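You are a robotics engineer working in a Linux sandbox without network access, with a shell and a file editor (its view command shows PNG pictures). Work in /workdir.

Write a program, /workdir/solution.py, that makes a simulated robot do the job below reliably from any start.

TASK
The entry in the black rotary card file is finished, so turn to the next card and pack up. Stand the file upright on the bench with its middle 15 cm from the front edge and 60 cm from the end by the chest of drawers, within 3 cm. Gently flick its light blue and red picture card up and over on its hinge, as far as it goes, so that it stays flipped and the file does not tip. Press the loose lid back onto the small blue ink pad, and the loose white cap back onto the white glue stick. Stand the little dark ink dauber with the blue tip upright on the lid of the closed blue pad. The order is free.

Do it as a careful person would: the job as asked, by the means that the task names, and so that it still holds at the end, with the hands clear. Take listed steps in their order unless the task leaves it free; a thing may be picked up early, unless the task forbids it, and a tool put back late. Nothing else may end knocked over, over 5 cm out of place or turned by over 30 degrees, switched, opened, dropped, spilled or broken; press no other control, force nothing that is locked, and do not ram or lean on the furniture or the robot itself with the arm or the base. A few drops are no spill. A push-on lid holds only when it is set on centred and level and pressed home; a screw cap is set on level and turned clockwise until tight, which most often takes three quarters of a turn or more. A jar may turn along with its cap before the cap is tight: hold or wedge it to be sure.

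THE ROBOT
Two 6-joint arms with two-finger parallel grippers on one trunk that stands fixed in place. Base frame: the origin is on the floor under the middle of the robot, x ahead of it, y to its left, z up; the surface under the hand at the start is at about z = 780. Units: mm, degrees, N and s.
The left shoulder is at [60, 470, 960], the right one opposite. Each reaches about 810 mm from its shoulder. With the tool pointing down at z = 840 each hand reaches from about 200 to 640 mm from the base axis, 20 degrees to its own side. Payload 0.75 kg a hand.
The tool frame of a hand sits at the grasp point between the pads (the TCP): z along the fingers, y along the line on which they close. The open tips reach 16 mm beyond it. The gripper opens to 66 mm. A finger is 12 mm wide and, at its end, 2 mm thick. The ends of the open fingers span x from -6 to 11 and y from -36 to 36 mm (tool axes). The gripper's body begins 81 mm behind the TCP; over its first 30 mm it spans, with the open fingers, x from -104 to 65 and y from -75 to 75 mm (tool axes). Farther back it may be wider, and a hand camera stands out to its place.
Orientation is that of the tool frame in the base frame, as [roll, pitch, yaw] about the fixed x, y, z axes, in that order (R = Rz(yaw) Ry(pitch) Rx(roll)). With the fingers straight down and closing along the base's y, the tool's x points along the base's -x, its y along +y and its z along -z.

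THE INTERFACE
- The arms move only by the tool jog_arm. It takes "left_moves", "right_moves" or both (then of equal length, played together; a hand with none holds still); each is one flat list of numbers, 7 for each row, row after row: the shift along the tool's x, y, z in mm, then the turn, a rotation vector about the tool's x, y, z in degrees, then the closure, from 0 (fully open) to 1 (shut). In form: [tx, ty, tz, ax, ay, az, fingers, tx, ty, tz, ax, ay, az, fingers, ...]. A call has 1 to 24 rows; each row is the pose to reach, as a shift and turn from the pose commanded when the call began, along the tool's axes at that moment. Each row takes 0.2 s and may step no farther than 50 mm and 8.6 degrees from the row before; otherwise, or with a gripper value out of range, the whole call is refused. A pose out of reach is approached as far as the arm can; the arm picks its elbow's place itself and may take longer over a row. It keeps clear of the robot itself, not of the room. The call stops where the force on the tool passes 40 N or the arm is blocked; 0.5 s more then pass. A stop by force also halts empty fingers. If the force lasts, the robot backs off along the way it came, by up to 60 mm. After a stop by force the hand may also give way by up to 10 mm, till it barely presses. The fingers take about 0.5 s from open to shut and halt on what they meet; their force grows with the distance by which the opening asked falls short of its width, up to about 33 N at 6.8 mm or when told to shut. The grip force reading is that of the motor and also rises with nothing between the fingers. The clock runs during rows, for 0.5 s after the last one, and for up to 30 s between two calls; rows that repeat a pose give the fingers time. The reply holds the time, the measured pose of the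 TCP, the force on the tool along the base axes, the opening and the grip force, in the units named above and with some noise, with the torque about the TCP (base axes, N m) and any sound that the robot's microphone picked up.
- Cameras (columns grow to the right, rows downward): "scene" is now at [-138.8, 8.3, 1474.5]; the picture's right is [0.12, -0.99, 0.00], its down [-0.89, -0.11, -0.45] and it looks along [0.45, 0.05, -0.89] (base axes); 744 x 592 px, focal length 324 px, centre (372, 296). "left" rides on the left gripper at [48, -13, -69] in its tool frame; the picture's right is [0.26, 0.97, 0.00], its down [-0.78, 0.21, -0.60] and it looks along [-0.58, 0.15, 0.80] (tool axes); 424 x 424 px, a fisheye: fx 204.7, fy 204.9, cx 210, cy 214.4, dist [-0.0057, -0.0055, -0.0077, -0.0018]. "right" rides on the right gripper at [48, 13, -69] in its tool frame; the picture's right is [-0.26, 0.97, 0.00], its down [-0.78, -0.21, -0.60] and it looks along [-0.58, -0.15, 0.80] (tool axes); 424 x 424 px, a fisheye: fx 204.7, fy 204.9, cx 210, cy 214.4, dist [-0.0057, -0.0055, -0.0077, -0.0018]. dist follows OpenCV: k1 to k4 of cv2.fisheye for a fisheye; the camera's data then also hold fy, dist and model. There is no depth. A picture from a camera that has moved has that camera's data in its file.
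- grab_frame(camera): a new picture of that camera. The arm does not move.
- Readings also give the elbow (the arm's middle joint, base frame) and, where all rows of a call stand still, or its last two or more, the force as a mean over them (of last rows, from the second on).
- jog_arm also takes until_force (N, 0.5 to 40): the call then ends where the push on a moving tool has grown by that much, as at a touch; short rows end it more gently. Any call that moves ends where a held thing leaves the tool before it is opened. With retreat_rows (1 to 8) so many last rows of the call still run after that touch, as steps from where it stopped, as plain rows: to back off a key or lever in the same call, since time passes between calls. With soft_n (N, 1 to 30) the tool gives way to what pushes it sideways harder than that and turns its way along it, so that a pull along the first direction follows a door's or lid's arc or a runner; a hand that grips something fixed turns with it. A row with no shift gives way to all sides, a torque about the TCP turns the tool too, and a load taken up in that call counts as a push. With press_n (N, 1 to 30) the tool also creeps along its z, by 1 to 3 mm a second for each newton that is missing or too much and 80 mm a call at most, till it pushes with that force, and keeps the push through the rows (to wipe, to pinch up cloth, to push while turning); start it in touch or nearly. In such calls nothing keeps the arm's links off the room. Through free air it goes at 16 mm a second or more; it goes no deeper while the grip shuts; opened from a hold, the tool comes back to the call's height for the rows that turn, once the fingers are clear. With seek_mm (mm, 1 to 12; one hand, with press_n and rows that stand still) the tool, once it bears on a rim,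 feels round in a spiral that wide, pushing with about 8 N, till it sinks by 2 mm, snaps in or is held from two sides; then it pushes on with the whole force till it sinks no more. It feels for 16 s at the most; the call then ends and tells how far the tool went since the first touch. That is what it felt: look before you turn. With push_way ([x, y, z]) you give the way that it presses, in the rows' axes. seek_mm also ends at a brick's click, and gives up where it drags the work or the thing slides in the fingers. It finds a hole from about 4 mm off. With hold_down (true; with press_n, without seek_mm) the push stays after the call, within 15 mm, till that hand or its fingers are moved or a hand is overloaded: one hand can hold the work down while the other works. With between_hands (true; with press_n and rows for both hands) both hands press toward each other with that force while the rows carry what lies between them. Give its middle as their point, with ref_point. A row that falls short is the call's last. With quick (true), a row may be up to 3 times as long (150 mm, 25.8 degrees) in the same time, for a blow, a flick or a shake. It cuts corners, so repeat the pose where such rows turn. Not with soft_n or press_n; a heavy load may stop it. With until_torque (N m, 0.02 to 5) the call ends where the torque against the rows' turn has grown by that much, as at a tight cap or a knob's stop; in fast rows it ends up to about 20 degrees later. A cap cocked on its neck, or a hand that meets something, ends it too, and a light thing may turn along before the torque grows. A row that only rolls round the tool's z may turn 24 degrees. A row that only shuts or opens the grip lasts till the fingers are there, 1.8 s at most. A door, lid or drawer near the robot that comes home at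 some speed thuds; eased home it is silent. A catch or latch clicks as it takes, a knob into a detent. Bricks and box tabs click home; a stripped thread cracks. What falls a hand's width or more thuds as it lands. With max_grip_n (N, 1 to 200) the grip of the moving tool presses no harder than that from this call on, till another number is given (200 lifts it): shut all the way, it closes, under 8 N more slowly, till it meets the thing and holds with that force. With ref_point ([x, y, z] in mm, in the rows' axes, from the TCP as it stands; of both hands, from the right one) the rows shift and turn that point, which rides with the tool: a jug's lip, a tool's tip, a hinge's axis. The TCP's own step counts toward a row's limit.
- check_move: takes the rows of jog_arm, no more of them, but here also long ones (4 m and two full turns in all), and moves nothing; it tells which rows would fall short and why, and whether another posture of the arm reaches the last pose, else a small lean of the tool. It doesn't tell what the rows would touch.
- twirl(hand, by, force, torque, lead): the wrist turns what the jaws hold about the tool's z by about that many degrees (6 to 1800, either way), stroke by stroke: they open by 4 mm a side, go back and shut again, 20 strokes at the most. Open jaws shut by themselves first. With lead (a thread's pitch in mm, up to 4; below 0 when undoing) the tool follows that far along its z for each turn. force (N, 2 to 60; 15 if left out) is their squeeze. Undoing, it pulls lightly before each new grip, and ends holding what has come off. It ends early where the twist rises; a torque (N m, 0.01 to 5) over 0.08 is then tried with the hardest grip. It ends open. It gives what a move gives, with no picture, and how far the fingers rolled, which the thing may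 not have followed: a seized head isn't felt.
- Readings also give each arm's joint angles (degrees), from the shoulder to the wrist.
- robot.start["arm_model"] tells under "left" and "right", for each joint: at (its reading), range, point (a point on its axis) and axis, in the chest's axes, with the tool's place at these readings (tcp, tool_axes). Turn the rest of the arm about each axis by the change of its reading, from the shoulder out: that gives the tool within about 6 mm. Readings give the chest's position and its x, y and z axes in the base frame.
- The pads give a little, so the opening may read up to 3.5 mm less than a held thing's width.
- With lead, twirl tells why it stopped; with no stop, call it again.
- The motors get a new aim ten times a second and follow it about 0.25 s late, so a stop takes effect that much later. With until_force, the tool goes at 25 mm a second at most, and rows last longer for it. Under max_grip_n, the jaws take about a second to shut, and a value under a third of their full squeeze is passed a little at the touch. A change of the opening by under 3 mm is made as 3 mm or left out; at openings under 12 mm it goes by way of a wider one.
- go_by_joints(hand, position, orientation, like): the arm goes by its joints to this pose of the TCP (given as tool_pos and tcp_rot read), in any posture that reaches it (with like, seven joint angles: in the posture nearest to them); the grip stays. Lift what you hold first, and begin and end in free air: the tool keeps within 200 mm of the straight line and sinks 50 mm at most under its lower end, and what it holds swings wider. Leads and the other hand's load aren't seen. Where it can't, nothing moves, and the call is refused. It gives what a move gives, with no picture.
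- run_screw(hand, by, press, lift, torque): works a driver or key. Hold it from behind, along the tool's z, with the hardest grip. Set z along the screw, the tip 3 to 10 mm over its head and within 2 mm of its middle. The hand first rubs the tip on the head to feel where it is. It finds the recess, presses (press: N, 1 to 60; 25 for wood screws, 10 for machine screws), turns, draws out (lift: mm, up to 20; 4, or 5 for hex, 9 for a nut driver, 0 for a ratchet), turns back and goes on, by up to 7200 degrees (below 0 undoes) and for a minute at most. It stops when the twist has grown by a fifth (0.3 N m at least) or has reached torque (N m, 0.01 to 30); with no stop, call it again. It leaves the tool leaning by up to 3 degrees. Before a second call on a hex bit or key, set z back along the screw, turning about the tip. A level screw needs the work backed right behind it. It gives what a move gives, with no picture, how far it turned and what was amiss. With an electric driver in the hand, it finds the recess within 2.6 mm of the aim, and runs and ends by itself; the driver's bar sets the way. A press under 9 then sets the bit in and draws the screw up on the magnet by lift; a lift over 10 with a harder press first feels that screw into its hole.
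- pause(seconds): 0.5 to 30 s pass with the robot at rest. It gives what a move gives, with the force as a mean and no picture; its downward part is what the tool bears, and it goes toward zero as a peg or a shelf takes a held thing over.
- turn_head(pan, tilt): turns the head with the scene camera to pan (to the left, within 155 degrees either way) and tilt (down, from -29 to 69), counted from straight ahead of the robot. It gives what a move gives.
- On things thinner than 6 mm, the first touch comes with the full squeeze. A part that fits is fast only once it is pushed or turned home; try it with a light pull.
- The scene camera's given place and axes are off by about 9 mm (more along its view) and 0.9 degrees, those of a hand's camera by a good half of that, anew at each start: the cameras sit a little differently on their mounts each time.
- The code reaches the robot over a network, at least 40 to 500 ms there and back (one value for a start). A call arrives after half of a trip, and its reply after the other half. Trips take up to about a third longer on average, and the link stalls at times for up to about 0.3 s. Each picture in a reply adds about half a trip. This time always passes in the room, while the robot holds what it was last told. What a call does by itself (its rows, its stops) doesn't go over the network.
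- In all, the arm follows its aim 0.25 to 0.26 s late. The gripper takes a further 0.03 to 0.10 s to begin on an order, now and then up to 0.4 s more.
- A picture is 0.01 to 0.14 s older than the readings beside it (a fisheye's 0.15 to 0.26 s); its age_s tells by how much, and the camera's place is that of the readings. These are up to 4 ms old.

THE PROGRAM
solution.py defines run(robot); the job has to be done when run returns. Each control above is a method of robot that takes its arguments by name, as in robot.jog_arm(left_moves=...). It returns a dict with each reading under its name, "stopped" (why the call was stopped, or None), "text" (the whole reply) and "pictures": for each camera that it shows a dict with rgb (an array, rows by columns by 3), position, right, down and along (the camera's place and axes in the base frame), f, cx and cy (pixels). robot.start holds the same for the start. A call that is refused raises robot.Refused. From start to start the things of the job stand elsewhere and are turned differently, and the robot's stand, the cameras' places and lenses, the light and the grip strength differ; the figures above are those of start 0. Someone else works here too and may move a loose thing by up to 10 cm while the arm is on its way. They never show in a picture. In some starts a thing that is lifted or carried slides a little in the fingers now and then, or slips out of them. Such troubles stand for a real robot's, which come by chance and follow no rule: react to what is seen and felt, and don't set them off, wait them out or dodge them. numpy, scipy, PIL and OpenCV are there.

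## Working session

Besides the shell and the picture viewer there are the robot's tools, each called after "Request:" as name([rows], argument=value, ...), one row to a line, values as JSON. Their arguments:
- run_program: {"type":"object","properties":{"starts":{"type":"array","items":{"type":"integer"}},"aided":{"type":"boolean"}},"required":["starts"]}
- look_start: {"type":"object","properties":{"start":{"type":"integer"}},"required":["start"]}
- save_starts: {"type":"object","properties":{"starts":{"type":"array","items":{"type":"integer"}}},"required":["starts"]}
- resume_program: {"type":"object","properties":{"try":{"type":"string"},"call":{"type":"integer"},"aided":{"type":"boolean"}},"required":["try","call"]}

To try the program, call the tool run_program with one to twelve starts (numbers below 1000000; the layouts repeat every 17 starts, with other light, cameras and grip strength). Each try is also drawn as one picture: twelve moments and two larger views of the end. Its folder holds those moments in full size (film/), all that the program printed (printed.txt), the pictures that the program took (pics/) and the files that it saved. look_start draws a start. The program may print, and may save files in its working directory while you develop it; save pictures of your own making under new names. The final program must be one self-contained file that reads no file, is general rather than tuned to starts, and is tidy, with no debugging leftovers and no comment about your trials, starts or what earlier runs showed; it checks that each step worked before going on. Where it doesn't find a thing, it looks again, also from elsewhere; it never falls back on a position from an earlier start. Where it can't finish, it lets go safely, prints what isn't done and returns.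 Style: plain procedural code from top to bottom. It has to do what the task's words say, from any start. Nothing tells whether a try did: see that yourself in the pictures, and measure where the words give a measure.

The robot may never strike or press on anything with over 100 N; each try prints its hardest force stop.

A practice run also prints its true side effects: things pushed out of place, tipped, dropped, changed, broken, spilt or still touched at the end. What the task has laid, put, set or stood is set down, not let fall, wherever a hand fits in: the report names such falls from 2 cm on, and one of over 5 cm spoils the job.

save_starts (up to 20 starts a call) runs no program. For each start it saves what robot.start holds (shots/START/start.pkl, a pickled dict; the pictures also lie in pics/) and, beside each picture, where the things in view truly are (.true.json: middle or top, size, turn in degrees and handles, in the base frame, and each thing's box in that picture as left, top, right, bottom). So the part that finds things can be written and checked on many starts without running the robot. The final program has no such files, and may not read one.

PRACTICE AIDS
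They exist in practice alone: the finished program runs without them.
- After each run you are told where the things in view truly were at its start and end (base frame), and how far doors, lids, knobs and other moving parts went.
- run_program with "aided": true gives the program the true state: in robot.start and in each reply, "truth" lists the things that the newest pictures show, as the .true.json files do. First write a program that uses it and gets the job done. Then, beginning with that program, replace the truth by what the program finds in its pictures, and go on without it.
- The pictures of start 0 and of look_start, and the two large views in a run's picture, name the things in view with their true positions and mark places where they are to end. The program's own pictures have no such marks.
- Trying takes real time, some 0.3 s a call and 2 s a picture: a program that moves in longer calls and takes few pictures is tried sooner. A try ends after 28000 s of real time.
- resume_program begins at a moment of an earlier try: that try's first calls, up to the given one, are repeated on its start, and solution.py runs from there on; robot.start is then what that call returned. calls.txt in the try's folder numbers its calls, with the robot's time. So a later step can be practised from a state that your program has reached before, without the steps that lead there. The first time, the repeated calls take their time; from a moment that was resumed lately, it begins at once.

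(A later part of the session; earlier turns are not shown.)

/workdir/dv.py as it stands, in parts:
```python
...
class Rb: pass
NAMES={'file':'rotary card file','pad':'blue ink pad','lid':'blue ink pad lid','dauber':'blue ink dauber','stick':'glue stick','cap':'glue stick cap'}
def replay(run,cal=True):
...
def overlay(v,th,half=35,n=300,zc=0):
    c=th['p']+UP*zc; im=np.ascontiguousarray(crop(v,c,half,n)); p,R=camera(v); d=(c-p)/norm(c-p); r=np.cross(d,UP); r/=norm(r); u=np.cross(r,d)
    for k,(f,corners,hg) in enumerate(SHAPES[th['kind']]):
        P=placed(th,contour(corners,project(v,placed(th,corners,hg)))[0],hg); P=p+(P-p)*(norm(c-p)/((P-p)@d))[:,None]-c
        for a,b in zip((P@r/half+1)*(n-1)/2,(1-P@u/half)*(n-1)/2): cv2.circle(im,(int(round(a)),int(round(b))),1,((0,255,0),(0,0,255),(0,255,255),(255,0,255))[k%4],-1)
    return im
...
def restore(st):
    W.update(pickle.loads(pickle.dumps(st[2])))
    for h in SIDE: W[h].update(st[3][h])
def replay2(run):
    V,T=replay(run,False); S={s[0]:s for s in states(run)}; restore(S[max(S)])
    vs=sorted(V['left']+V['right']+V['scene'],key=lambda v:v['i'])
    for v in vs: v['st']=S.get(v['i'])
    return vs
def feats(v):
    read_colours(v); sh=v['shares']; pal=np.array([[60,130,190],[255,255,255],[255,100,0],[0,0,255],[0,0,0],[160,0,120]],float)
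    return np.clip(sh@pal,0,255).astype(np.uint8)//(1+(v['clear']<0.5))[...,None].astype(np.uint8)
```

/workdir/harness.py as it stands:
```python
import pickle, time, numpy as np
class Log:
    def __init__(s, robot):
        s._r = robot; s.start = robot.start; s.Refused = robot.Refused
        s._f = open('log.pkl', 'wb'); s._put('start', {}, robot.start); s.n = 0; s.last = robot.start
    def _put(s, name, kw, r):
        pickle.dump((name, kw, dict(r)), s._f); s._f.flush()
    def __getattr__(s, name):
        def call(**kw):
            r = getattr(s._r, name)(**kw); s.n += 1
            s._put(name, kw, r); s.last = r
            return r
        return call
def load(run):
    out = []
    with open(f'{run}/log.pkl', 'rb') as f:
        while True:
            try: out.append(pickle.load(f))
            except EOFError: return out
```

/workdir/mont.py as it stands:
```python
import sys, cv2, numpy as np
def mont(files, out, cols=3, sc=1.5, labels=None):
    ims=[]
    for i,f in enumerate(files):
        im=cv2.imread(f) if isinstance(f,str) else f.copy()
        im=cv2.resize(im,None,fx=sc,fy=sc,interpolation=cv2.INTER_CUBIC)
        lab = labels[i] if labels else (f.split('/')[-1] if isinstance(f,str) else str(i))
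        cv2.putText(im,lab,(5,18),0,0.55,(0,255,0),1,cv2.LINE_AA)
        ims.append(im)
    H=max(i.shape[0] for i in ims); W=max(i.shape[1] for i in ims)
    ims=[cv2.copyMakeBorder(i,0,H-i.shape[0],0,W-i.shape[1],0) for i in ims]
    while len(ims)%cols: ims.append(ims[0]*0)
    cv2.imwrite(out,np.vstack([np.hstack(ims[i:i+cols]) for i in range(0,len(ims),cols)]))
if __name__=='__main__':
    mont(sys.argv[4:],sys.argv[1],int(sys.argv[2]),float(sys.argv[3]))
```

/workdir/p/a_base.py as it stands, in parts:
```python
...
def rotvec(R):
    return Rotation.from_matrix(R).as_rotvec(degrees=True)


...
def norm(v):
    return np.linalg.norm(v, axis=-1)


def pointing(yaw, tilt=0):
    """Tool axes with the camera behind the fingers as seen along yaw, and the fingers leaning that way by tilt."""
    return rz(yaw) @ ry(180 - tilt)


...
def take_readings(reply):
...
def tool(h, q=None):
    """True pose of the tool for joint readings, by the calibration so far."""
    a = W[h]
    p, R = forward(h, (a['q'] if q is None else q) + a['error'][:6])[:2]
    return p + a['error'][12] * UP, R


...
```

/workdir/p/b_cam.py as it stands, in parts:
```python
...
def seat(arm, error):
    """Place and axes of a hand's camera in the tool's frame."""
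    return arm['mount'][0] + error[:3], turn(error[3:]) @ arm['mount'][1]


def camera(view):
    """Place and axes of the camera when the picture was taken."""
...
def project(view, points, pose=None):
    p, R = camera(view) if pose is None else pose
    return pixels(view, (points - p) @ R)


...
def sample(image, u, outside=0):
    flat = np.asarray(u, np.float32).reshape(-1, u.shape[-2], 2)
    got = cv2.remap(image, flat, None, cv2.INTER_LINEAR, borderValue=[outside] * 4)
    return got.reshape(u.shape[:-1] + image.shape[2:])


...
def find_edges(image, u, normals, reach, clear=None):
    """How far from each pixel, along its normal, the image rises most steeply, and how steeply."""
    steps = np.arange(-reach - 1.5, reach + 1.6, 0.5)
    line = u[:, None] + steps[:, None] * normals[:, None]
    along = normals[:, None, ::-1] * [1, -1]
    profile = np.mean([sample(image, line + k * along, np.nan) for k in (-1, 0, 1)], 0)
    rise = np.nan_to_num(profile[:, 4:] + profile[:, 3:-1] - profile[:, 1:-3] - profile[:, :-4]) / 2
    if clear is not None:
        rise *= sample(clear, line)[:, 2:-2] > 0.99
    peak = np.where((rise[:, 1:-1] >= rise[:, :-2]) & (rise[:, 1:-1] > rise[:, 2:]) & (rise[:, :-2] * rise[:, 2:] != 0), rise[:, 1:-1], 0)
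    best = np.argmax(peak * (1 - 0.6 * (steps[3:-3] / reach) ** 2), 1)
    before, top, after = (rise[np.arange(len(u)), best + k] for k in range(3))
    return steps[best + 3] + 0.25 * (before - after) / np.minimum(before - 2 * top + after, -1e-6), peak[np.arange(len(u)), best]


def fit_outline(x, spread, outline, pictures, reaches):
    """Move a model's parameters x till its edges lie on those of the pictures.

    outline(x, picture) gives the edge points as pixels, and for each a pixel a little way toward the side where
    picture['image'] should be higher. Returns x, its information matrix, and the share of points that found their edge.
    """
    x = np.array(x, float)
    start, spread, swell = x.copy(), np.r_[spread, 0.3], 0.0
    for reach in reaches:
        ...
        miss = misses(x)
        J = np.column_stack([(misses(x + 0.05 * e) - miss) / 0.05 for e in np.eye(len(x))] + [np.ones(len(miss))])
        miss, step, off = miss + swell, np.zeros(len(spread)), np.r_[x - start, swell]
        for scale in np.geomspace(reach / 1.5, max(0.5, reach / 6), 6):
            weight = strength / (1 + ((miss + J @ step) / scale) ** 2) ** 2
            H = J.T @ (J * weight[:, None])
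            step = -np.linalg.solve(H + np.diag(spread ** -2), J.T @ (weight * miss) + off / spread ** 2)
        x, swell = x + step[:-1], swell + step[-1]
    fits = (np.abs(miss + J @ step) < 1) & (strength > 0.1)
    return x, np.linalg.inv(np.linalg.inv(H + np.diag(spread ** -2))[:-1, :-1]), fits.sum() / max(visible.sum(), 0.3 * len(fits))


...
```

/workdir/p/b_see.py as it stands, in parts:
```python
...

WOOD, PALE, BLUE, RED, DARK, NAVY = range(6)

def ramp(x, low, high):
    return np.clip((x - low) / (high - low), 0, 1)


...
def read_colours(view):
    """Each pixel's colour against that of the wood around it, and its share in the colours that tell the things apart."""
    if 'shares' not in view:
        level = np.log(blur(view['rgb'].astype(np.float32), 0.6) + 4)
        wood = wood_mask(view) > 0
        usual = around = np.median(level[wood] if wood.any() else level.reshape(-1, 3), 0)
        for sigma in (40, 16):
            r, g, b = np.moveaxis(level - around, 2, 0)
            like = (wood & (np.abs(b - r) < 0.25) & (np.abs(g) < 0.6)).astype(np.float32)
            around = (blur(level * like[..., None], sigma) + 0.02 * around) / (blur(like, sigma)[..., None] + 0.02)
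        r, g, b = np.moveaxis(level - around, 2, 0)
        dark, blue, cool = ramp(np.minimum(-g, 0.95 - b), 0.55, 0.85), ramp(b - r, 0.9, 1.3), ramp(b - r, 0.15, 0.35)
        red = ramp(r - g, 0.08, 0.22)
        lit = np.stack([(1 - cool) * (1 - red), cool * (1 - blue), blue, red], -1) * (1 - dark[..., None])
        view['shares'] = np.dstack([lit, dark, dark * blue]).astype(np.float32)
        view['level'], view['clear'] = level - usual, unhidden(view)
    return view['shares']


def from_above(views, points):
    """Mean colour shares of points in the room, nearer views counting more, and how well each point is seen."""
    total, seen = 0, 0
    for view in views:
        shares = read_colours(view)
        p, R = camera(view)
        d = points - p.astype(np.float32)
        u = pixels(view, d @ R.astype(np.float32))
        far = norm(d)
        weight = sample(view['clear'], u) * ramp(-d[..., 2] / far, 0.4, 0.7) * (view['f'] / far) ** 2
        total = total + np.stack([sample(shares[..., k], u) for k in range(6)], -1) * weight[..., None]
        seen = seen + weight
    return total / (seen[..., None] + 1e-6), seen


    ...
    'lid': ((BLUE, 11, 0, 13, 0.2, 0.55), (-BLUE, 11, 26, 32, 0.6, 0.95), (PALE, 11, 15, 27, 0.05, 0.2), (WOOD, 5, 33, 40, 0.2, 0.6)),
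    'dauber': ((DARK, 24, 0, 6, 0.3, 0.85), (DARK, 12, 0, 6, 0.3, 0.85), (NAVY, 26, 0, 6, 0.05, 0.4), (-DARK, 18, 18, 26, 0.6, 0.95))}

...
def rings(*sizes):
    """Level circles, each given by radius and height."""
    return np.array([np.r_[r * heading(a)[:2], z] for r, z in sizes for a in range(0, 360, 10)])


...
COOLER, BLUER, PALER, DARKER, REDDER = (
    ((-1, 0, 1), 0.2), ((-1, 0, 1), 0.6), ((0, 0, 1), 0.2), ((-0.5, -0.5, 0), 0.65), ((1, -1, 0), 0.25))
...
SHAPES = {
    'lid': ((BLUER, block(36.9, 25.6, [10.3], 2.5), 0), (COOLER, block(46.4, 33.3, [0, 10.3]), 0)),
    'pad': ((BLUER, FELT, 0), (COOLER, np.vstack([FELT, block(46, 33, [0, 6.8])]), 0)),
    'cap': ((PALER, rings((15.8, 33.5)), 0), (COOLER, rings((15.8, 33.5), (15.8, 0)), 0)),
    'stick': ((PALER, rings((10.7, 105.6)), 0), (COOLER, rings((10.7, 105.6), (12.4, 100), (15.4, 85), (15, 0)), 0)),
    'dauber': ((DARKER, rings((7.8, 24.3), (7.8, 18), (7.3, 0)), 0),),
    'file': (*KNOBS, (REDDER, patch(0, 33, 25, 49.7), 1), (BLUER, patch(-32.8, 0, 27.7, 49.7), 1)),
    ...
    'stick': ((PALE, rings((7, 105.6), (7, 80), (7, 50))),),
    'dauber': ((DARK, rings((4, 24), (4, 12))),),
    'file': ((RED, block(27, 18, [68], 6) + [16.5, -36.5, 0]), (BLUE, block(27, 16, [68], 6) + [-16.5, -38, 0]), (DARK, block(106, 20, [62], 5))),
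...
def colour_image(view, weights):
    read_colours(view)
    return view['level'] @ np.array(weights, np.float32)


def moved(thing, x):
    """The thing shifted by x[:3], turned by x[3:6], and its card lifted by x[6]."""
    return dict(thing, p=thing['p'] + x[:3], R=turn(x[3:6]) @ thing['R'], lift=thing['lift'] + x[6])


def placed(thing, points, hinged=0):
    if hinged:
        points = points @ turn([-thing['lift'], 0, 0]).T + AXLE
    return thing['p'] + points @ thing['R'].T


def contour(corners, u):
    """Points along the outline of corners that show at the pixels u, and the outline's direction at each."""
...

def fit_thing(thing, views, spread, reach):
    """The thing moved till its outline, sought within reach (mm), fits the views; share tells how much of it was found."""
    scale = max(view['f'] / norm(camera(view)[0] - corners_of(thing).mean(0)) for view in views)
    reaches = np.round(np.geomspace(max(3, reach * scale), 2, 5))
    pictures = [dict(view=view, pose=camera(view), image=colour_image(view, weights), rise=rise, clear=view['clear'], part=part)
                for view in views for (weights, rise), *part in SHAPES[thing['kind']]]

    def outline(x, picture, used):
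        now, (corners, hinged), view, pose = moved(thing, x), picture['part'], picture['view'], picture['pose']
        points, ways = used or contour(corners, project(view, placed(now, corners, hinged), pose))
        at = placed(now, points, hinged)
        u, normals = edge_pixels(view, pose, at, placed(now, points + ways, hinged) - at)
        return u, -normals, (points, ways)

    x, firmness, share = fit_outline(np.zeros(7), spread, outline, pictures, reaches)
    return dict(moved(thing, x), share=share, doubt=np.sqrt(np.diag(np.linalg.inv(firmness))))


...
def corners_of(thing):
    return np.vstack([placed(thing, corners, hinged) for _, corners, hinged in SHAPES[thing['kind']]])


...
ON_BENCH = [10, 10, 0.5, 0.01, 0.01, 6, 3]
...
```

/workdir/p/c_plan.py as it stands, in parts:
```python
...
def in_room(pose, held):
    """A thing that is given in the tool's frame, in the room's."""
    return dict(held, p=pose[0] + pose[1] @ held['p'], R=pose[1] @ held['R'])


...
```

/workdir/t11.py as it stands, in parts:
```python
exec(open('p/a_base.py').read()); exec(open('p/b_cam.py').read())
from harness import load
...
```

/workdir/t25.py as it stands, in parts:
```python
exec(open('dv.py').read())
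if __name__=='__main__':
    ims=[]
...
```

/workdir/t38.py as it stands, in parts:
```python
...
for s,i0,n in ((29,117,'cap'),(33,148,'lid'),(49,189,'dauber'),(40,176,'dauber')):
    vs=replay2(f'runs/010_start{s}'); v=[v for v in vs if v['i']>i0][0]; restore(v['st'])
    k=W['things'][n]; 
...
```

View /workdir/v/a.png

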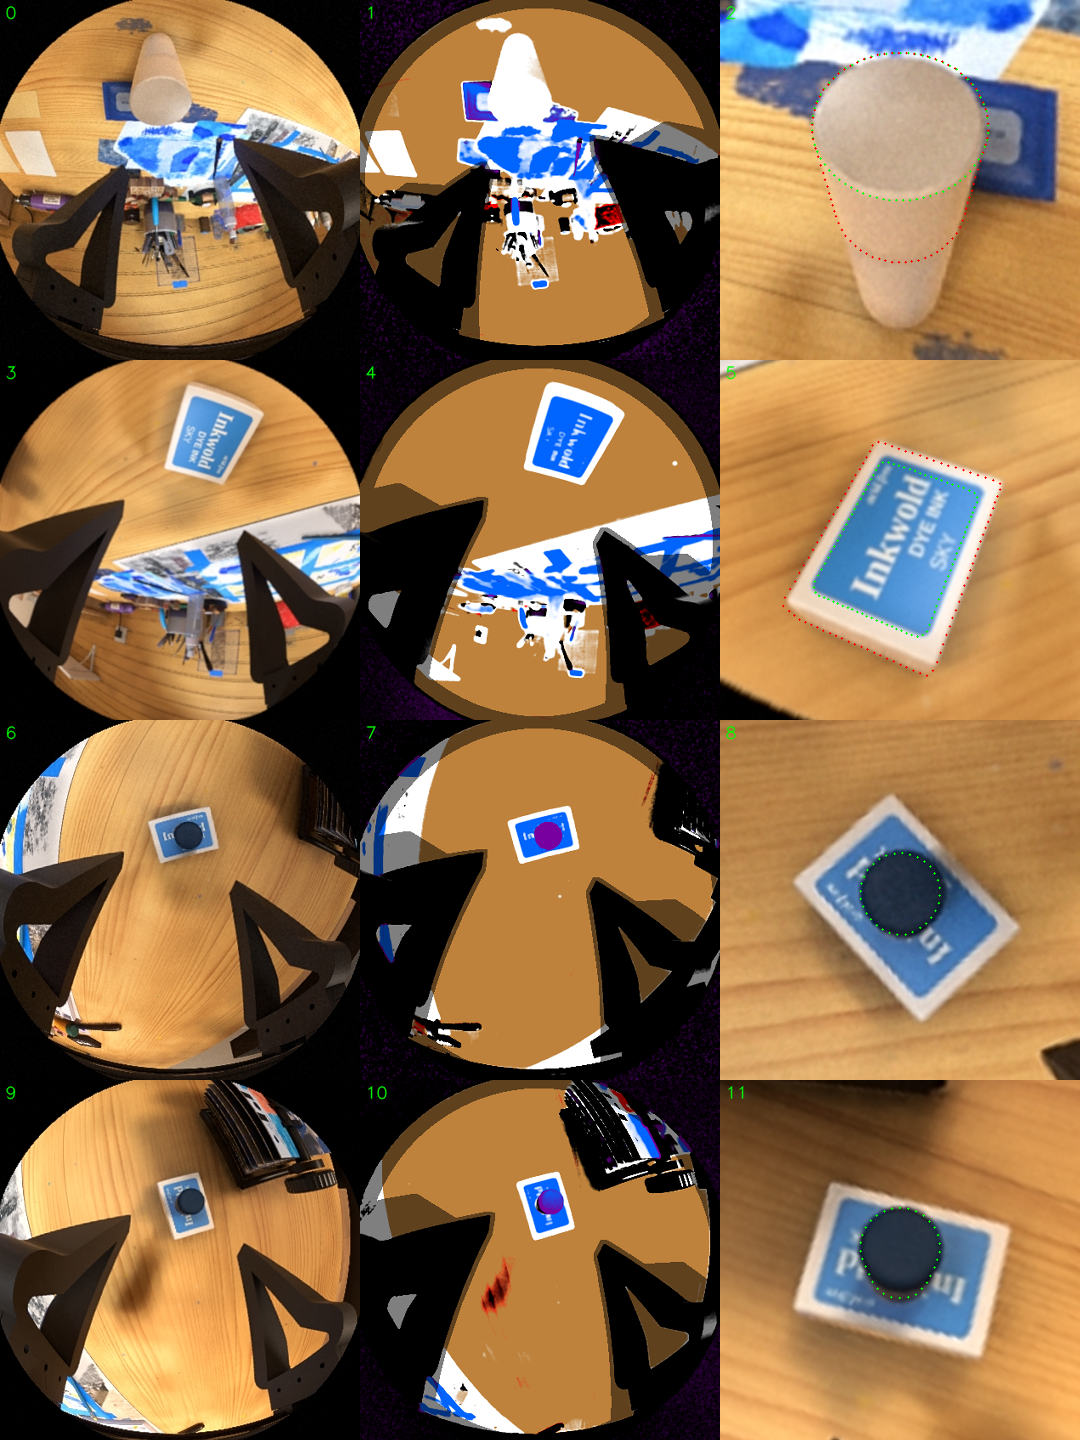

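```bash
cd /workdir && cp -r p old/p010 && python3 - <<'EOF'
c=open('p/b_cam.py').read()
c=c.replace('''    """How far from each pixel, along its normal, the image rises most steeply, and how steeply."""''','''    """How far from each pixel, along its normal, the image rises (a colour image: changes) most steeply, and how steeply."""''')
c=c.replace("""    if clear is not None:
        rise *=""","""    if image.ndim == 3:
        rise = norm(rise)
    if clear is not None:
        rise *=""")
c=c.replace("def fit_outline(x, spread, outline, pictures, reaches):","def fit_outline(x, spread, outline, pictures, reaches, tolerance=1.0):")
c=c.replace("fits = (np.abs(miss + J @ step) < 1) &","fits = (np.abs(miss + J @ step) < tolerance) &")
open('p/b_cam.py','w').write(c)
b=open('p/b_see.py').read()
b=b.replace("""def fit_thing(thing, views, spread, reach):
    \"\"\"The thing moved till its outline, sought within reach (mm), fits the views; share tells how much of it was found.\"\"\"
""","""def fit_thing(thing, views, spread, reach, any_edge=False):
    \"\"\"The thing moved till its outline, sought within reach (mm), fits the views; share tells how much of it was found.\"\"\"
""")
b=b.replace("""    reaches = np.round(np.geomspace(max(3, reach * scale), 2, 5))
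    pictures = [dict(view=view, pose=camera(view), image=colour_image(view, weights), rise=rise, clear=view['clear'], part=part)
                for view in views for (weights, rise), *part in SHAPES[thing['kind']]]
""","""    reaches = np.round(np.geomspace(max(3, reach * scale), max(2, 1.3 * scale), 5))
    pictures = [dict(view=view, pose=camera(view), image=colour_image(view, np.eye(3) if any_edge else weights),
                     rise=0.35 if any_edge else rise, clear=view['clear'], part=part)
                for view in views for (weights, rise), *part in SHAPES[thing['kind']]]
""")
b=b.replace("""    x, firmness, share = fit_outline(np.zeros(7), spread, outline, pictures, reaches)
    return dict(moved(thing, x), share=share, doubt=np.sqrt(np.diag(np.linalg.inv(firmness))))
""","""    x, _, share = fit_outline(np.zeros(7), spread, outline, pictures, reaches, max(1, 0.7 * scale))
    return dict(moved(thing, x), share=share)
""")
b=b.replace("WOOD, PALE, BLUE, RED, DARK, NAVY = range(6)","WOOD, PALE, BLUE, RED, DARK, DEEP, NAVY = range(7)")
b=b.replace("""        view['shares'] = np.dstack([lit, dark, dark * blue]).astype(np.float32)
""","""        deep = np.maximum(dark, blue * ramp(-g, 0.25, 0.5))
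        view['shares'] = np.dstack([lit, dark, deep, deep * blue]).astype(np.float32)
""")
b=b.replace("for k in range(6)], -1) * weight","for k in range(7)], -1) * weight")
b=b.replace("'dauber': ((DARK, 24, 0, 6, 0.3, 0.85), (DARK, 12, 0, 6, 0.3, 0.85), (NAVY, 26, 0, 6, 0.05, 0.4), (-DARK, 18, 18, 26, 0.6, 0.95))","'dauber': ((DEEP, 24, 0, 6, 0.3, 0.85), (DEEP, 12, 0, 6, 0.3, 0.85), (NAVY, 26, 0, 6, 0.05, 0.4), (-DEEP, 18, 18, 26, 0.6, 0.95))")
b=b.replace("'dauber': ((DARK, rings((4, 24), (4, 12))),)","'dauber': ((DEEP, rings((4, 24), (4, 12))),)")
open('p/b_see.py','w').write(b)
d=open('dv.py').read()
d=d.replace("[0,0,0],[160,0,120]]","[0,0,0],[0,0,0],[160,0,120]]")
open('dv.py','w').write(d)
EOF
cat > t39.py <<'EOF'
from dv import *
ims=[];labs=[]
rows=[]
for run in sorted(glob.glob('runs/010_*')):
    vs=replay2(run)
    for v in vs:
        if v['hand']=='scene' or not v['st']: continue
        restore(v['st']); th=W['things'].get('dauber')
        if not th or th['floor']>BENCH: continue
        d=camera(v)[0]-th['p']
        read_colours(v)
        if norm(d)<170 and sample(v['clear'],project(v,corners_of(th))).min()>0.99 and d[2]<0.93*norm(d) and len(ims)<8 and run not in labs:
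            SHAPES['dauber']=((DARKER, rings((8.3, 25), (8.3, 19), (7.4,18),(7.4, 0)), 0),)
            th=fit_thing(th,[v],ON_BENCH,3)
            im=overlay(v,th,22,300,12); ims.append((255*(im/255.)**0.6).astype(np.uint8)); labs.append(run)
mont(ims,'v/a.png',4,1.1,[l[-2:] for l in labs])
EOF
python3 t39.py
```

```text
(no output)
```

View /workdir/v/a.png

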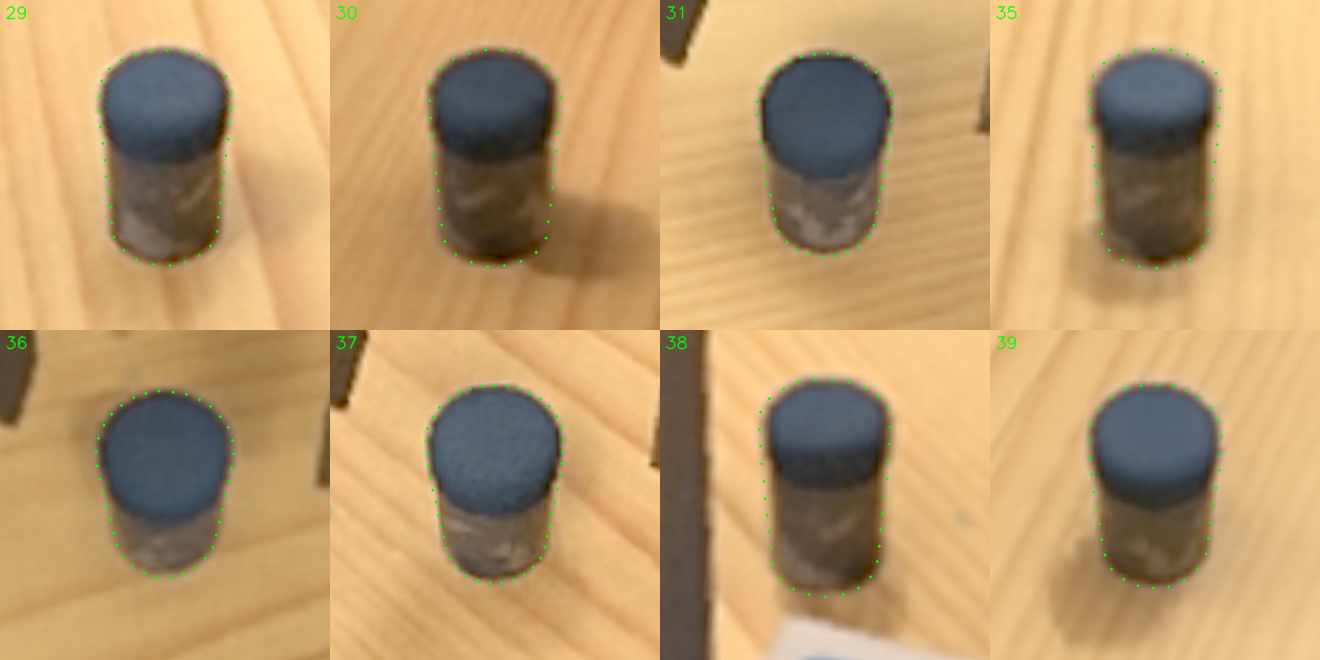

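```bash
cd /workdir && sed -i "s/rings((7.8, 24.3), (7.8, 18), (7.3, 0))/rings((8.2, 24.6), (8.2, 19), (7.3, 0))/" p/b_see.py && cat > t40.py <<'EOF'
from dv import *
np.set_printoptions(precision=1)
def track(h,v,held,spread=[3,0.3,3,0.3,4,0.3,0.1],reach=4):
    read_colours(v)
    w=dict(v,pose=seat(W[h],W[h]['error'][6:12]))
    return fit_thing(held,[w],spread,reach,True)
if __name__=='__main__':
  for run in sorted(glob.glob('runs/010_*')):
    vs=replay2(run); last=None; line=''
    for v in vs:
        if v['hand']=='scene' or not v['st']: continue
        restore(v['st']); h=v['hand']; held=W[h]['held']
        if not held: last=None; continue
        if last!=held['name']: line+='\n'+run[-2:]+' %-6s'%held['name']; n=0
        last=held['name']; n+=1
        if n>5: continue
        t=track(h,v,held)
        d=t['p']-held['p']+(t['R']-held['R'])@[0,0,{'file':60,'cap':20,'lid':8,'dauber':15}[last]]
        line+=' |%4.1f%5.1f%5.1f %.1f'%(d[0],d[2],rotvec(t['R']@held['R'].T)[1],t['share'])
    print(line,end='')
EOF
python3 t40.py
```

```text
29 file   | 0.4 -1.7  0.4 0.7 | 0.3 -1.6  0.4 0.7 | 0.4  0.3 -1.5 0.7
29 cap    |-0.6 -1.2  2.4 0.9 |-0.3 -1.0 -0.1 0.9 |-0.6 -0.2 -0.6 0.9 |-0.9 -0.5  2.8 0.9 |-0.4 -0.3 -0.0 0.9
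29 lid    |-1.0 -0.1 -2.4 0.8 |-0.9 -0.2 -2.2 0.8 |-0.9 -0.3 -2.1 0.8 |-0.8 -0.4 -1.9 0.8 |-0.8 -0.4 -1.9 0.8
29 dauber | 0.8  0.6 -0.0 1.0 | 0.8  0.8 -0.1 1.0 | 0.9  1.0 -0.5 1.0 | 0.7  1.2 -0.9 1.0
30 file   |-0.8 -0.7  3.0 0.6 |-0.8  0.9  0.8 0.5 |-1.5  1.1  3.2 0.7
30 cap    |-0.4  1.7  3.8 1.0 | 0.1  1.4  1.0 1.0 |-0.2  1.8  4.8 0.8 | 1.5 -1.1  5.6 0.7 | 0.6 -2.0  2.6 0.7
30 lid    | 1.1 -1.6 -4.1 0.8 | 0.9 -1.4 -4.2 0.8 | 0.8 -1.1 -4.1 0.8 | 0.9 -1.3 -4.0 0.8 | 0.6 -1.0 -4.2 0.8
30 dauber |-0.6  1.5  0.1 1.0 |-0.7  1.8  0.1 1.0 |-0.8  1.8 -0.1 1.0 |-0.7  1.6  0.3 1.0
31 file   | 1.3 -0.0 -0.9 0.8 | 0.8  2.1 -1.2 0.8 | 0.8  2.2 -0.3 0.8
31 cap    |-1.7 -0.2  0.5 0.9 |-1.9  0.0  0.5 1.0 |-2.7  0.7  3.6 0.8 |-2.6  0.3  3.4 0.9 |-2.6  0.5  3.6 0.8
31 lid    |-0.6 -1.6 -2.6 0.9 |-0.5 -1.8 -2.6 0.8 |-0.5 -2.0 -2.4 0.8 | 0.5 -0.2 12.6 0.6 |-0.3  1.3 10.9 0.7
31 dauber | 1.0  0.8  0.1 1.0 | 1.0  0.8 -0.1 1.0 | 1.1  0.6 -0.2 1.0 | 0.9  1.0 -0.1 1.0
33 file   | 0.9  1.3 -3.1 0.8 | 1.1  1.3 -2.7 0.7 | 1.4  1.7 -3.4 0.7
33 cap    |-1.0 -1.1 -0.3 1.0 |-1.2 -0.8 -0.2 1.0 |-1.6 -1.3  2.2 0.8 |-1.6 -0.5  3.0 1.0 |-1.7 -0.7  2.7 0.9
33 lid    |-0.8  0.3 -0.2 1.0 |-0.6 -0.2  0.0 1.0 |-1.0  0.6 -0.8 0.8 |-0.4 -0.3 -0.4 0.8 |-0.4 -0.2 -0.3 0.9
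33 lid    |-1.0 -0.6 -0.2 0.9 |-1.8  0.8 -1.0 0.8 |-0.6 -1.2  0.2 0.8 |-0.4 -1.4  0.4 0.7 |-1.4  0.3 -0.6 0.9
34 file   |-1.1 -2.2 -0.1 0.6 |-1.3 -1.2  0.3 0.6 |-1.3 -0.9  0.4 0.6
34 cap    |-0.6  0.7  0.8 0.9 |-0.8  0.9  0.8 1.0 |-1.6  1.4  3.6 0.8 |-1.6  1.5  3.5 0.9 |-1.5  1.7  3.7 0.9
34 lid    |-0.7  0.6 -0.5 0.9 |-0.5  0.3 -0.4 1.0 |-0.6  0.5 -0.9 0.9 |-0.4  0.0 -0.5 1.0 |-0.7  0.7 -1.1 1.0
34 dauber | 0.5 -0.3  1.1 0.9 | 0.5 -0.2  1.0 1.0 | 0.2  0.4  0.6 1.0 | 0.2  0.4  0.2 1.0
35 file   | 0.4 -1.8 -3.2 0.6 | 0.2 -1.6 -3.3 0.6
35 file   | 0.6 -0.6 -2.7 0.6 | 1.3  1.1 -0.9 0.6 | 1.6  2.1  0.2 0.5
35 cap    |-2.4 -0.7  2.7 1.0 |-2.4 -0.3  3.0 1.0 |-1.7 -0.1  0.5 0.9 |-2.4  0.8  0.1 0.9 |-2.4  0.8  0.1 0.8
35 lid    | 0.3 -1.4 -1.7 0.8 | 0.1 -1.1 -2.2 0.8 |-0.1 -0.8 -2.1 0.8 | 0.2 -0.3  0.7 0.7 | 0.1 -1.1 -1.7 0.8
35 dauber | 0.8  0.8  0.1 1.0 | 0.7  1.0 -0.0 1.0 | 0.8  0.9 -0.0 1.0 | 0.7  0.9 -0.5 0.9
36 file   |-0.5  0.2  0.6 0.9 |-0.4  0.2 -0.0 0.6
36 file   |-0.8  0.4  0.4 0.7 |-1.1  1.1 -0.9 0.8
36 cap    |-1.6  0.8  3.6 1.0 |-0.9  0.3  0.4 1.0 |-1.8  1.2  3.5 0.9 |-0.8  0.4  0.8 0.9 |-1.4  0.7  4.1 0.9
36 lid    |-0.1  0.1 -1.2 0.9 |-0.1  0.1 -1.3 0.8 |-0.1  0.1 -1.0 1.0 |-0.3  0.4 -1.4 0.9 | 0.0 -0.2 -0.7 0.8
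36 dauber | 1.2 -0.1 -0.3 1.0 | 1.3 -0.1 -0.5 1.0 | 1.2  0.3 -0.8 1.0 | 1.2  0.3 -0.8 1.0
36 file   |-0.3  0.4  1.4 0.7 |-1.3  0.8  0.9 0.7
36 file   |-1.6 -1.5 -0.9 0.7 |-0.0  0.4  2.2 0.7
37 file   |-1.1  0.8  3.1 0.7 |-1.2  1.2  1.8 0.8 |-1.0  0.8  0.8 0.8
37 cap    |-0.8 -0.3  0.7 0.9 |-0.9 -0.2  0.5 0.9 |-0.9  0.1  0.5 1.0 |-0.9  0.0  0.5 0.8 |-1.0  0.1  0.4 0.9
37 lid    |-0.0 -0.1 -2.3 0.8 | 0.1 -0.3 -2.1 0.8 | 0.2 -0.5 -1.9 0.8 | 0.2 -0.3 -1.7 0.9 |-0.1  0.3 -2.5 0.8
37 dauber | 0.6  0.3  0.2 1.0 | 0.6  0.4  0.3 0.9 | 0.6  0.7 -0.0 0.9 | 0.7  0.6 -0.0 1.0
38 file   | 0.9 -1.5 -4.0 0.7 |-1.5  2.6 -2.0 0.6 |-1.2  2.3 -2.2 0.6
38 cap    |-0.8  0.3  3.8 0.9 |-0.8  0.1  3.6 0.9 |-1.1  1.0  3.7 0.8 |-1.2  0.9  3.5 0.8 |-1.1  0.7  3.4 0.8
38 lid    | 0.1 -0.7 -1.8 0.8 |-0.1 -0.4 -2.1 0.8 |-0.0 -0.6 -1.5 0.8 |-0.1 -0.4 -1.7 0.8 | 1.1 -2.2  2.8 0.8
38 dauber | 1.1  0.1  0.8 1.0 |-0.3  1.5 -4.2 0.7 | 1.0  0.2  0.4 1.0 | 1.0  0.2  0.6 1.0
39 file   | 1.1  0.2 -1.9 0.7 | 1.5 -0.1 -1.0 0.7 | 0.1  1.4  3.2 0.6
39 cap    |-1.4  1.3  4.2 0.9 |-1.6  1.6  3.9 0.9 |-1.9  2.2  4.1 0.9 |-1.8  2.0  4.2 0.7 |-1.8  1.9  4.1 0.8
39 lid    |-0.3 -0.1  0.2 0.8 |-0.3 -0.6 -2.6 0.7 |-0.4 -0.5 -2.5 0.8 |-0.3 -0.6 -2.5 0.7 |-0.4 -0.5 -2.7 0.8
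39 dauber | 0.9 -0.9  0.2 1.0 | 0.9 -1.0  0.1 1.0 | 0.8 -0.8 -0.2 1.0 | 0.9 -0.8 -0.3 1.0
40 file   | 1.2  0.7  1.4 0.8 | 0.7  2.3  0.3 0.6 |-1.2  6.0 -0.7 0.7
40 cap    |-0.9  0.5  0.3 0.9 |-1.1  0.8  0.2 0.9 |-2.1  1.9  3.1 1.0 |-1.6  1.4  3.5 0.8 |-1.7  1.4  3.3 0.8
40 lid    | 0.6 -1.1 -3.1 0.8 | 0.7 -1.2 -2.7 0.8 | 0.8 -1.4 -2.4 0.8 | 2.7 -4.7  7.1 0.8 | 1.4 -2.0  3.3 0.9
40 dauber |-0.4  1.4  0.4 1.0 |-0.6  1.6 -0.0 1.0 |-0.6  1.7 -0.3 1.0 |-0.6  1.6 -0.4 1.0
49 file   | 1.7 -0.7 -0.5 0.8 | 1.1  0.5  0.6 0.8 | 0.6 -1.1 -0.8 0.7
49 cap    |-0.7 -0.0  0.1 0.9 |-0.6 -0.1  0.3 0.9 |-1.7  1.2  3.2 0.9 |-1.6  1.2  3.5 0.9 |-1.9  1.5  3.0 0.9
49 lid    | 0.1  0.4 -2.8 0.9 | 0.2  0.3 -2.7 0.8 | 0.3  0.3 -2.6 0.8 | 0.5 -0.1 -2.3 0.8 | 0.5 -0.2 -2.2 0.8
49 dauber | 0.6  1.5  0.7 0.9 |-0.5  2.2 -3.8 0.7 |-0.6  2.6 -4.2 0.7 |-0.8  2.3 -6.4 0.7
49 dauber | 1.1 -1.4  0.5 0.9 | 0.9 -1.3  0.2 1.0 | 1.0 -1.4  0.5 1.0 | 1.0 -1.1  0.4 1.0
```

```bash
cd /workdir && cat > t41.py <<'EOF'
from dv import *
ims=[];labs=[]
for s,n in ((30,'cap'),(31,'lid'),(40,'lid'),(49,'dauber'),(40,'file')):
    vs=replay2(f'runs/010_start{s}'); k=0
    for v in vs:
        if v['hand']=='scene' or not v['st']: continue
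        restore(v['st']); h=v['hand']; held=W[h]['held']
        if held and held['name']==n and k<5:
            k+=1; w=dict(v,pose=seat(W[h],W[h]['error'][6:12])); P=corners_of(held); c=project(w,P.mean(0)); r=60 if n!='file' else 130
            M=np.array([[140/r,0,140-140/r*c[0]],[0,140/r,140-140/r*c[1]]]); im=cv2.warpAffine(v['rgb'][...,::-1],M,(280,280),flags=cv2.INTER_CUBIC)
            im=(255*(im/255.)**0.7).astype(np.uint8)
            for f,cs,hg in SHAPES[held['kind']]:
                for u in project(w,placed(held,contour(cs,project(w,placed(held,cs,hg)))[0],hg)): cv2.circle(im,tuple(np.round(M@np.r_[u,1]).astype(int)),1,(0,255,0),-1)
            ims.append(im); labs.append(f'{s} {v["i"]}')
    while len(ims)%5: ims.append(ims[0]*0); labs.append('')
mont(ims,'v/a.png',5,1,labs)
EOF
python3 t41.py
```

```text
(no output)
```

View /workdir/v/a.png

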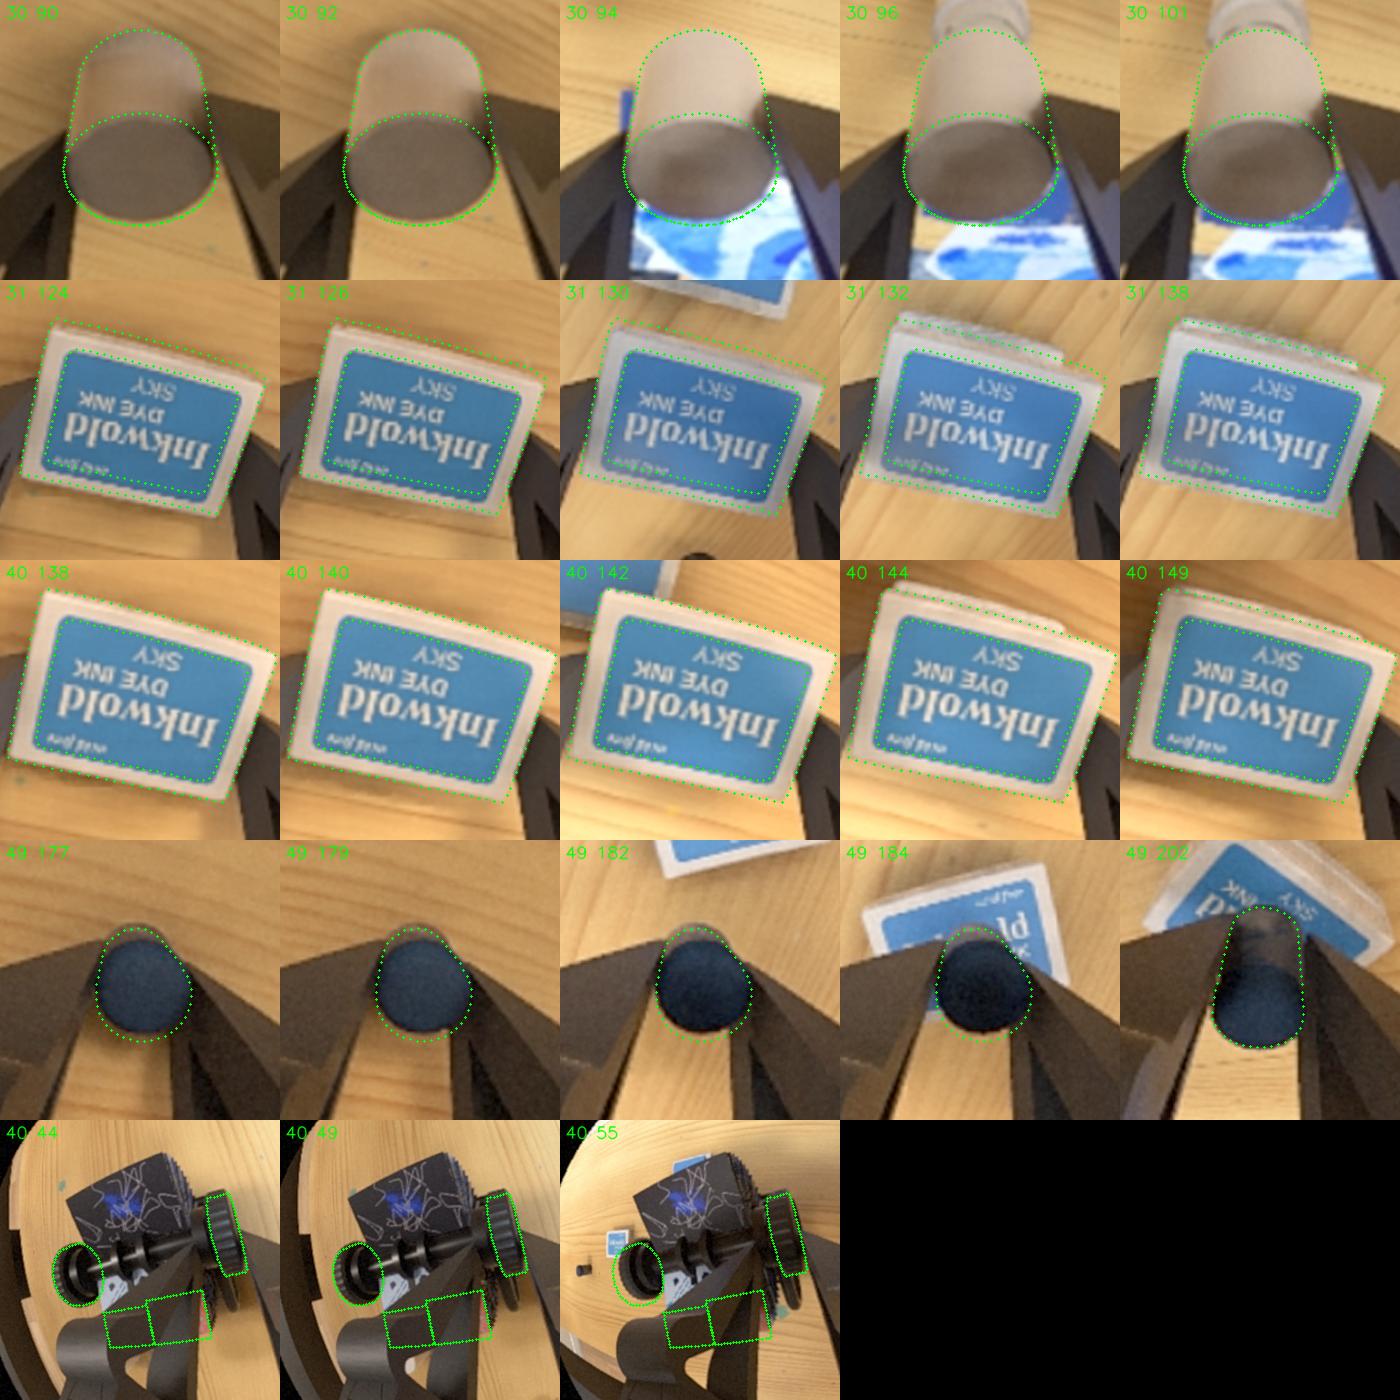

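```bash
cd /workdir && cat > t42.py <<'EOF'
from dv import *
ims=[];labs=[]
for s in (29,34,30,31):
    vs=replay2(f'runs/010_start{s}'); last=None
    for v in vs:
        t=v['T'].get('glue stick')
        if t and (t['centre'],t['tilt'])!=last: last=t['centre'],t['tilt']; print(s,v['i'],last)
    hv=[v for v in vs if v['st'] and v['hand']!='scene' and v['st'][3][v['hand']]['held'] and v['st'][3][v['hand']]['held']['name']=='cap']
    restore(hv[3]['st']); st=W['things']['stick']; print(s,[v['i'] for v in hv],'err',W[hv[0]['hand']]['error'],'cap truth',hv[-1]['T']['glue stick cap']['centre'],hv[-1]['T']['glue stick cap']['tilt'],in_room(tool(hv[-1]['hand'],hv[-1]['q']),W[hv[0]['hand']]['held'])['p'],st['p'])
    ims+=[overlay(hv[2],st,55,330,65),overlay(hv[-1],st,45,330,95)]; labs+=[str(s)]*2
mont(ims,'v/a.png',4,1,labs)
EOF
python3 t42.py
```

```text
29 4 ([583.0, -163.0, 833.0], 0)
29 119 ([589.0, -160.0, 833.0], 0)
29 [96, 98, 100, 102, 108] err [-0.16  0.38 -0.60 -1.21  3.28  0.24  3.06 -1.24 -2.64 -0.16 -0.41 -0.21 -0.58] cap truth [582.0, -164.0, 910.0] 1 [ 576.82 -168.38  890.44] [ 576.26 -168.53  780.05]
34 4 ([563.0, -268.0, 833.0], 0)
34 119 ([566.0, -268.0, 833.0], 0)
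34 [94, 96, 98, 100, 107] err [ 1.74  0.67 -0.67 -3.92  0.70 -0.31  0.21 -2.00  2.70 -0.46 -0.24  0.09  0.95] cap truth [561.0, -269.0, 906.0] 0 [ 559.27 -267.16  888.00] [ 560.22 -266.89  779.55]
30 4 ([516.0, -162.0, 833.0], 0)
30 123 ([518.0, -162.0, 833.0], 0)
30 [90, 92, 94, 96, 101, 106, 108, 112] err [ 0.54  0.47 -1.14 -0.68  0.65 -1.25  0.70  6.13 -9.91 -0.03 -0.23 -0.03 -1.90] cap truth [515.0, -163.0, 907.0] 0 [ 516.47 -160.46  890.05] [ 516.08 -160.42  780.27]
31 4 ([471.0, -178.0, 833.0], 0)
31 114 ([472.0, -178.0, 833.0], 0)
31 [93, 95, 97, 99, 103] err [ 0.95  0.50  0.42 -2.04  0.25  1.45 10.14  2.47 -8.77 -0.49 -0.65  0.42  5.17] cap truth [471.0, -178.0, 909.0] 0 [ 465.11 -178.33  890.64] [ 465.85 -177.76  780.27]
```

View /workdir/v/a.png

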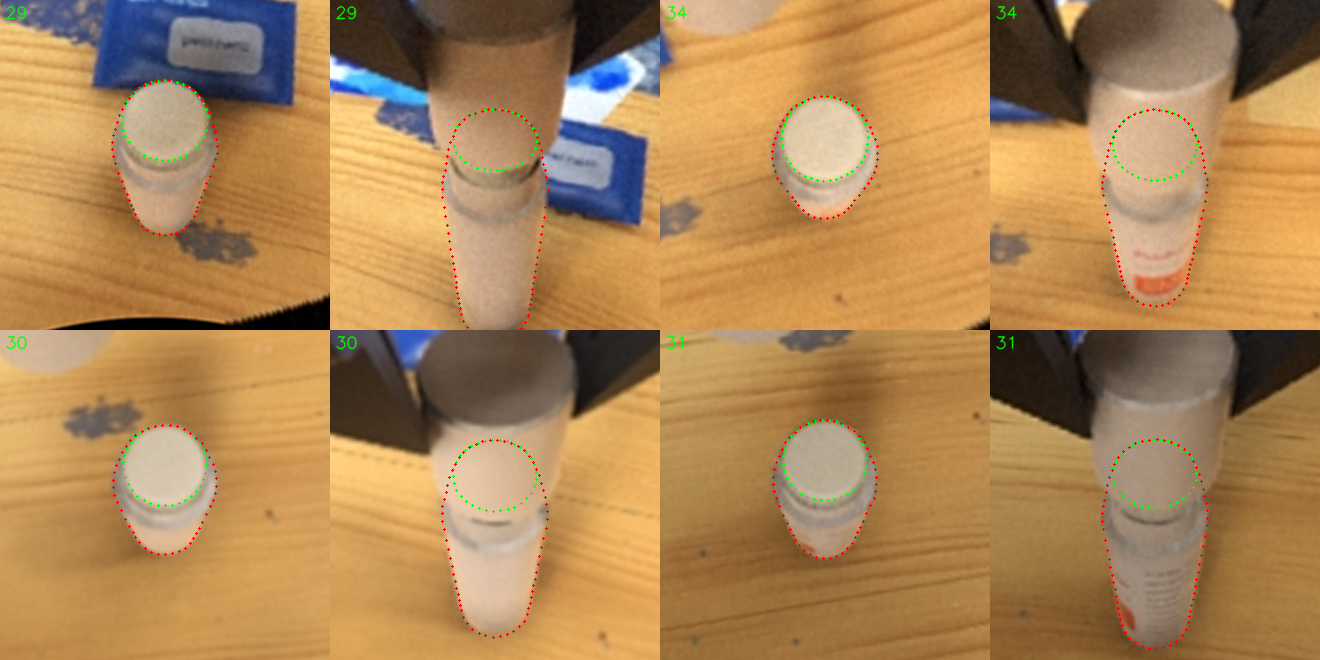

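```bash
cd /workdir && cat > t43.py <<'EOF'
from dv import *
np.set_printoptions(precision=1)
def tr(s,i0,i1,h):
    run=s if isinstance(s,str) else f'runs/010_start{s}'
    vs=replay2(run); L=load(run)
    for i in range(i0,i1):
        n,k,x=L[i]
        if 'clock' not in x: continue
        take_readings(x); p,R=tool(h); print(s,i,n[:4],len(k.get(h+'_moves',[]))//7,p,rotvec(R@pointing(0).T),np.array(x[h+'_force']),x[h+'_width'],x.get('heard',''))
if __name__=='__main__':
    tr(29,107,119,'right'); tr(34,106,118,'right')
EOF
python3 t43.py
```

```text
29 107 jog_ 4 [ 572.6 -170.3  925.7] [  6.3 -23.3  29.2] [-2.4 -1.5 -0.4] 29.7 
29 109 jog_ 8 [ 572.0 -171.3  913.5] [  6.1 -23.2  29.3] [-0.1 -0.4  0.4] 29.7 
29 110 jog_ 5 [ 573.1 -169.9  912.7] [  6.4 -23.7  29.3] [-3.7 -2.2  1.1] 29.7 
29 111 jog_ 8 [ 572.2 -171.5  904.3] [  6.2 -23.4  29.3] [-6.8 -4.4 -0.6] 28.8 
29 112 jog_ 2 [ 572.0 -170.8  902.5] [  6.2 -23.0  29.3] [-15.0  -8.5   3.6] 28.8 
29 113 jog_ 2 [ 572.7 -170.8  901.1] [  6.2 -23.0  29.3] [  6.6   4.0  14.7] 28.8 snap
29 114 jog_ 4 [ 573.0 -171.0  902.3] [  6.1 -23.0  29.3] [ 4.1  1.1  0.3] 28.8 
29 115 jog_ 4 [ 573.1 -171.1  902.3] [  6.1 -23.0  29.3] [ 4.6  3.5  0.4] 28.8 
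29 116 jog_ 4 [ 572.8 -171.3  902.4] [  6.1 -22.9  29.3] [-7.2 -4.4 -2.8] 41.7 
29 117 jog_ 7 [ 571.9 -171.5  939.4] [  6.1 -22.9  29.2] [ 3.9  2.6 -2.2] 41.7 
29 118 jog_ 5 [ 607.3 -151.1  930.2] [  6.2 -23.4  29.4] [ 4.5  3.2  2.8] 65.8 
34 106 jog_ 4 [ 558.8 -267.3  922.5] [  1.6 -11.8  15.9] [-4.3 -1.8 -2.5] 29.7 
34 108 jog_ 7 [ 559.5 -267.4  914.0] [  1.4 -11.8  15.5] [ 2.8  1.3  1.1] 29.7 
34 109 jog_ 6 [ 558.7 -267.4  906.9] [  1.6 -11.8  15.6] [ 11.5   4.1   3.9] 28.7 
34 110 jog_ 6 [ 559.2 -267.2  904.2] [  1.6 -12.1  15.7] [ 4.4  1.4  3.6] 28.7 
34 111 jog_ 2 [ 557.9 -266.6  903.2] [  1.4 -11.8  15.7] [-11.0  -3.8   5.1] 28.7 
34 112 jog_ 2 [ 557.9 -266.5  901.7] [  1.3 -11.7  15.8] [-8.1 -2.3  9.6] 28.7 
34 113 jog_ 2 [ 558.5 -266.5  901.3] [  1.4 -11.8  15.8] [  4.6   2.3  19.6] 28.7 snap
34 114 jog_ 4 [ 557.8 -266.4  902.3] [  1.4 -11.6  15.8] [-7.3 -2.9 -3.0] 28.7 
34 115 jog_ 4 [ 557.6 -266.3  902.9] [  1.3 -11.5  15.8] [-8.2 -3.4 -3.8] 28.7 
34 116 jog_ 4 [ 557.7 -266.5  903.1] [  1.1 -11.6  15.9] [ 0.4 -0.4 -0.3] 41.6 
34 117 jog_ 7 [ 556.3 -265.7  944.4] [  1.3 -11.7  15.7] [ 6.1  2.4 -1.8] 41.6 
```

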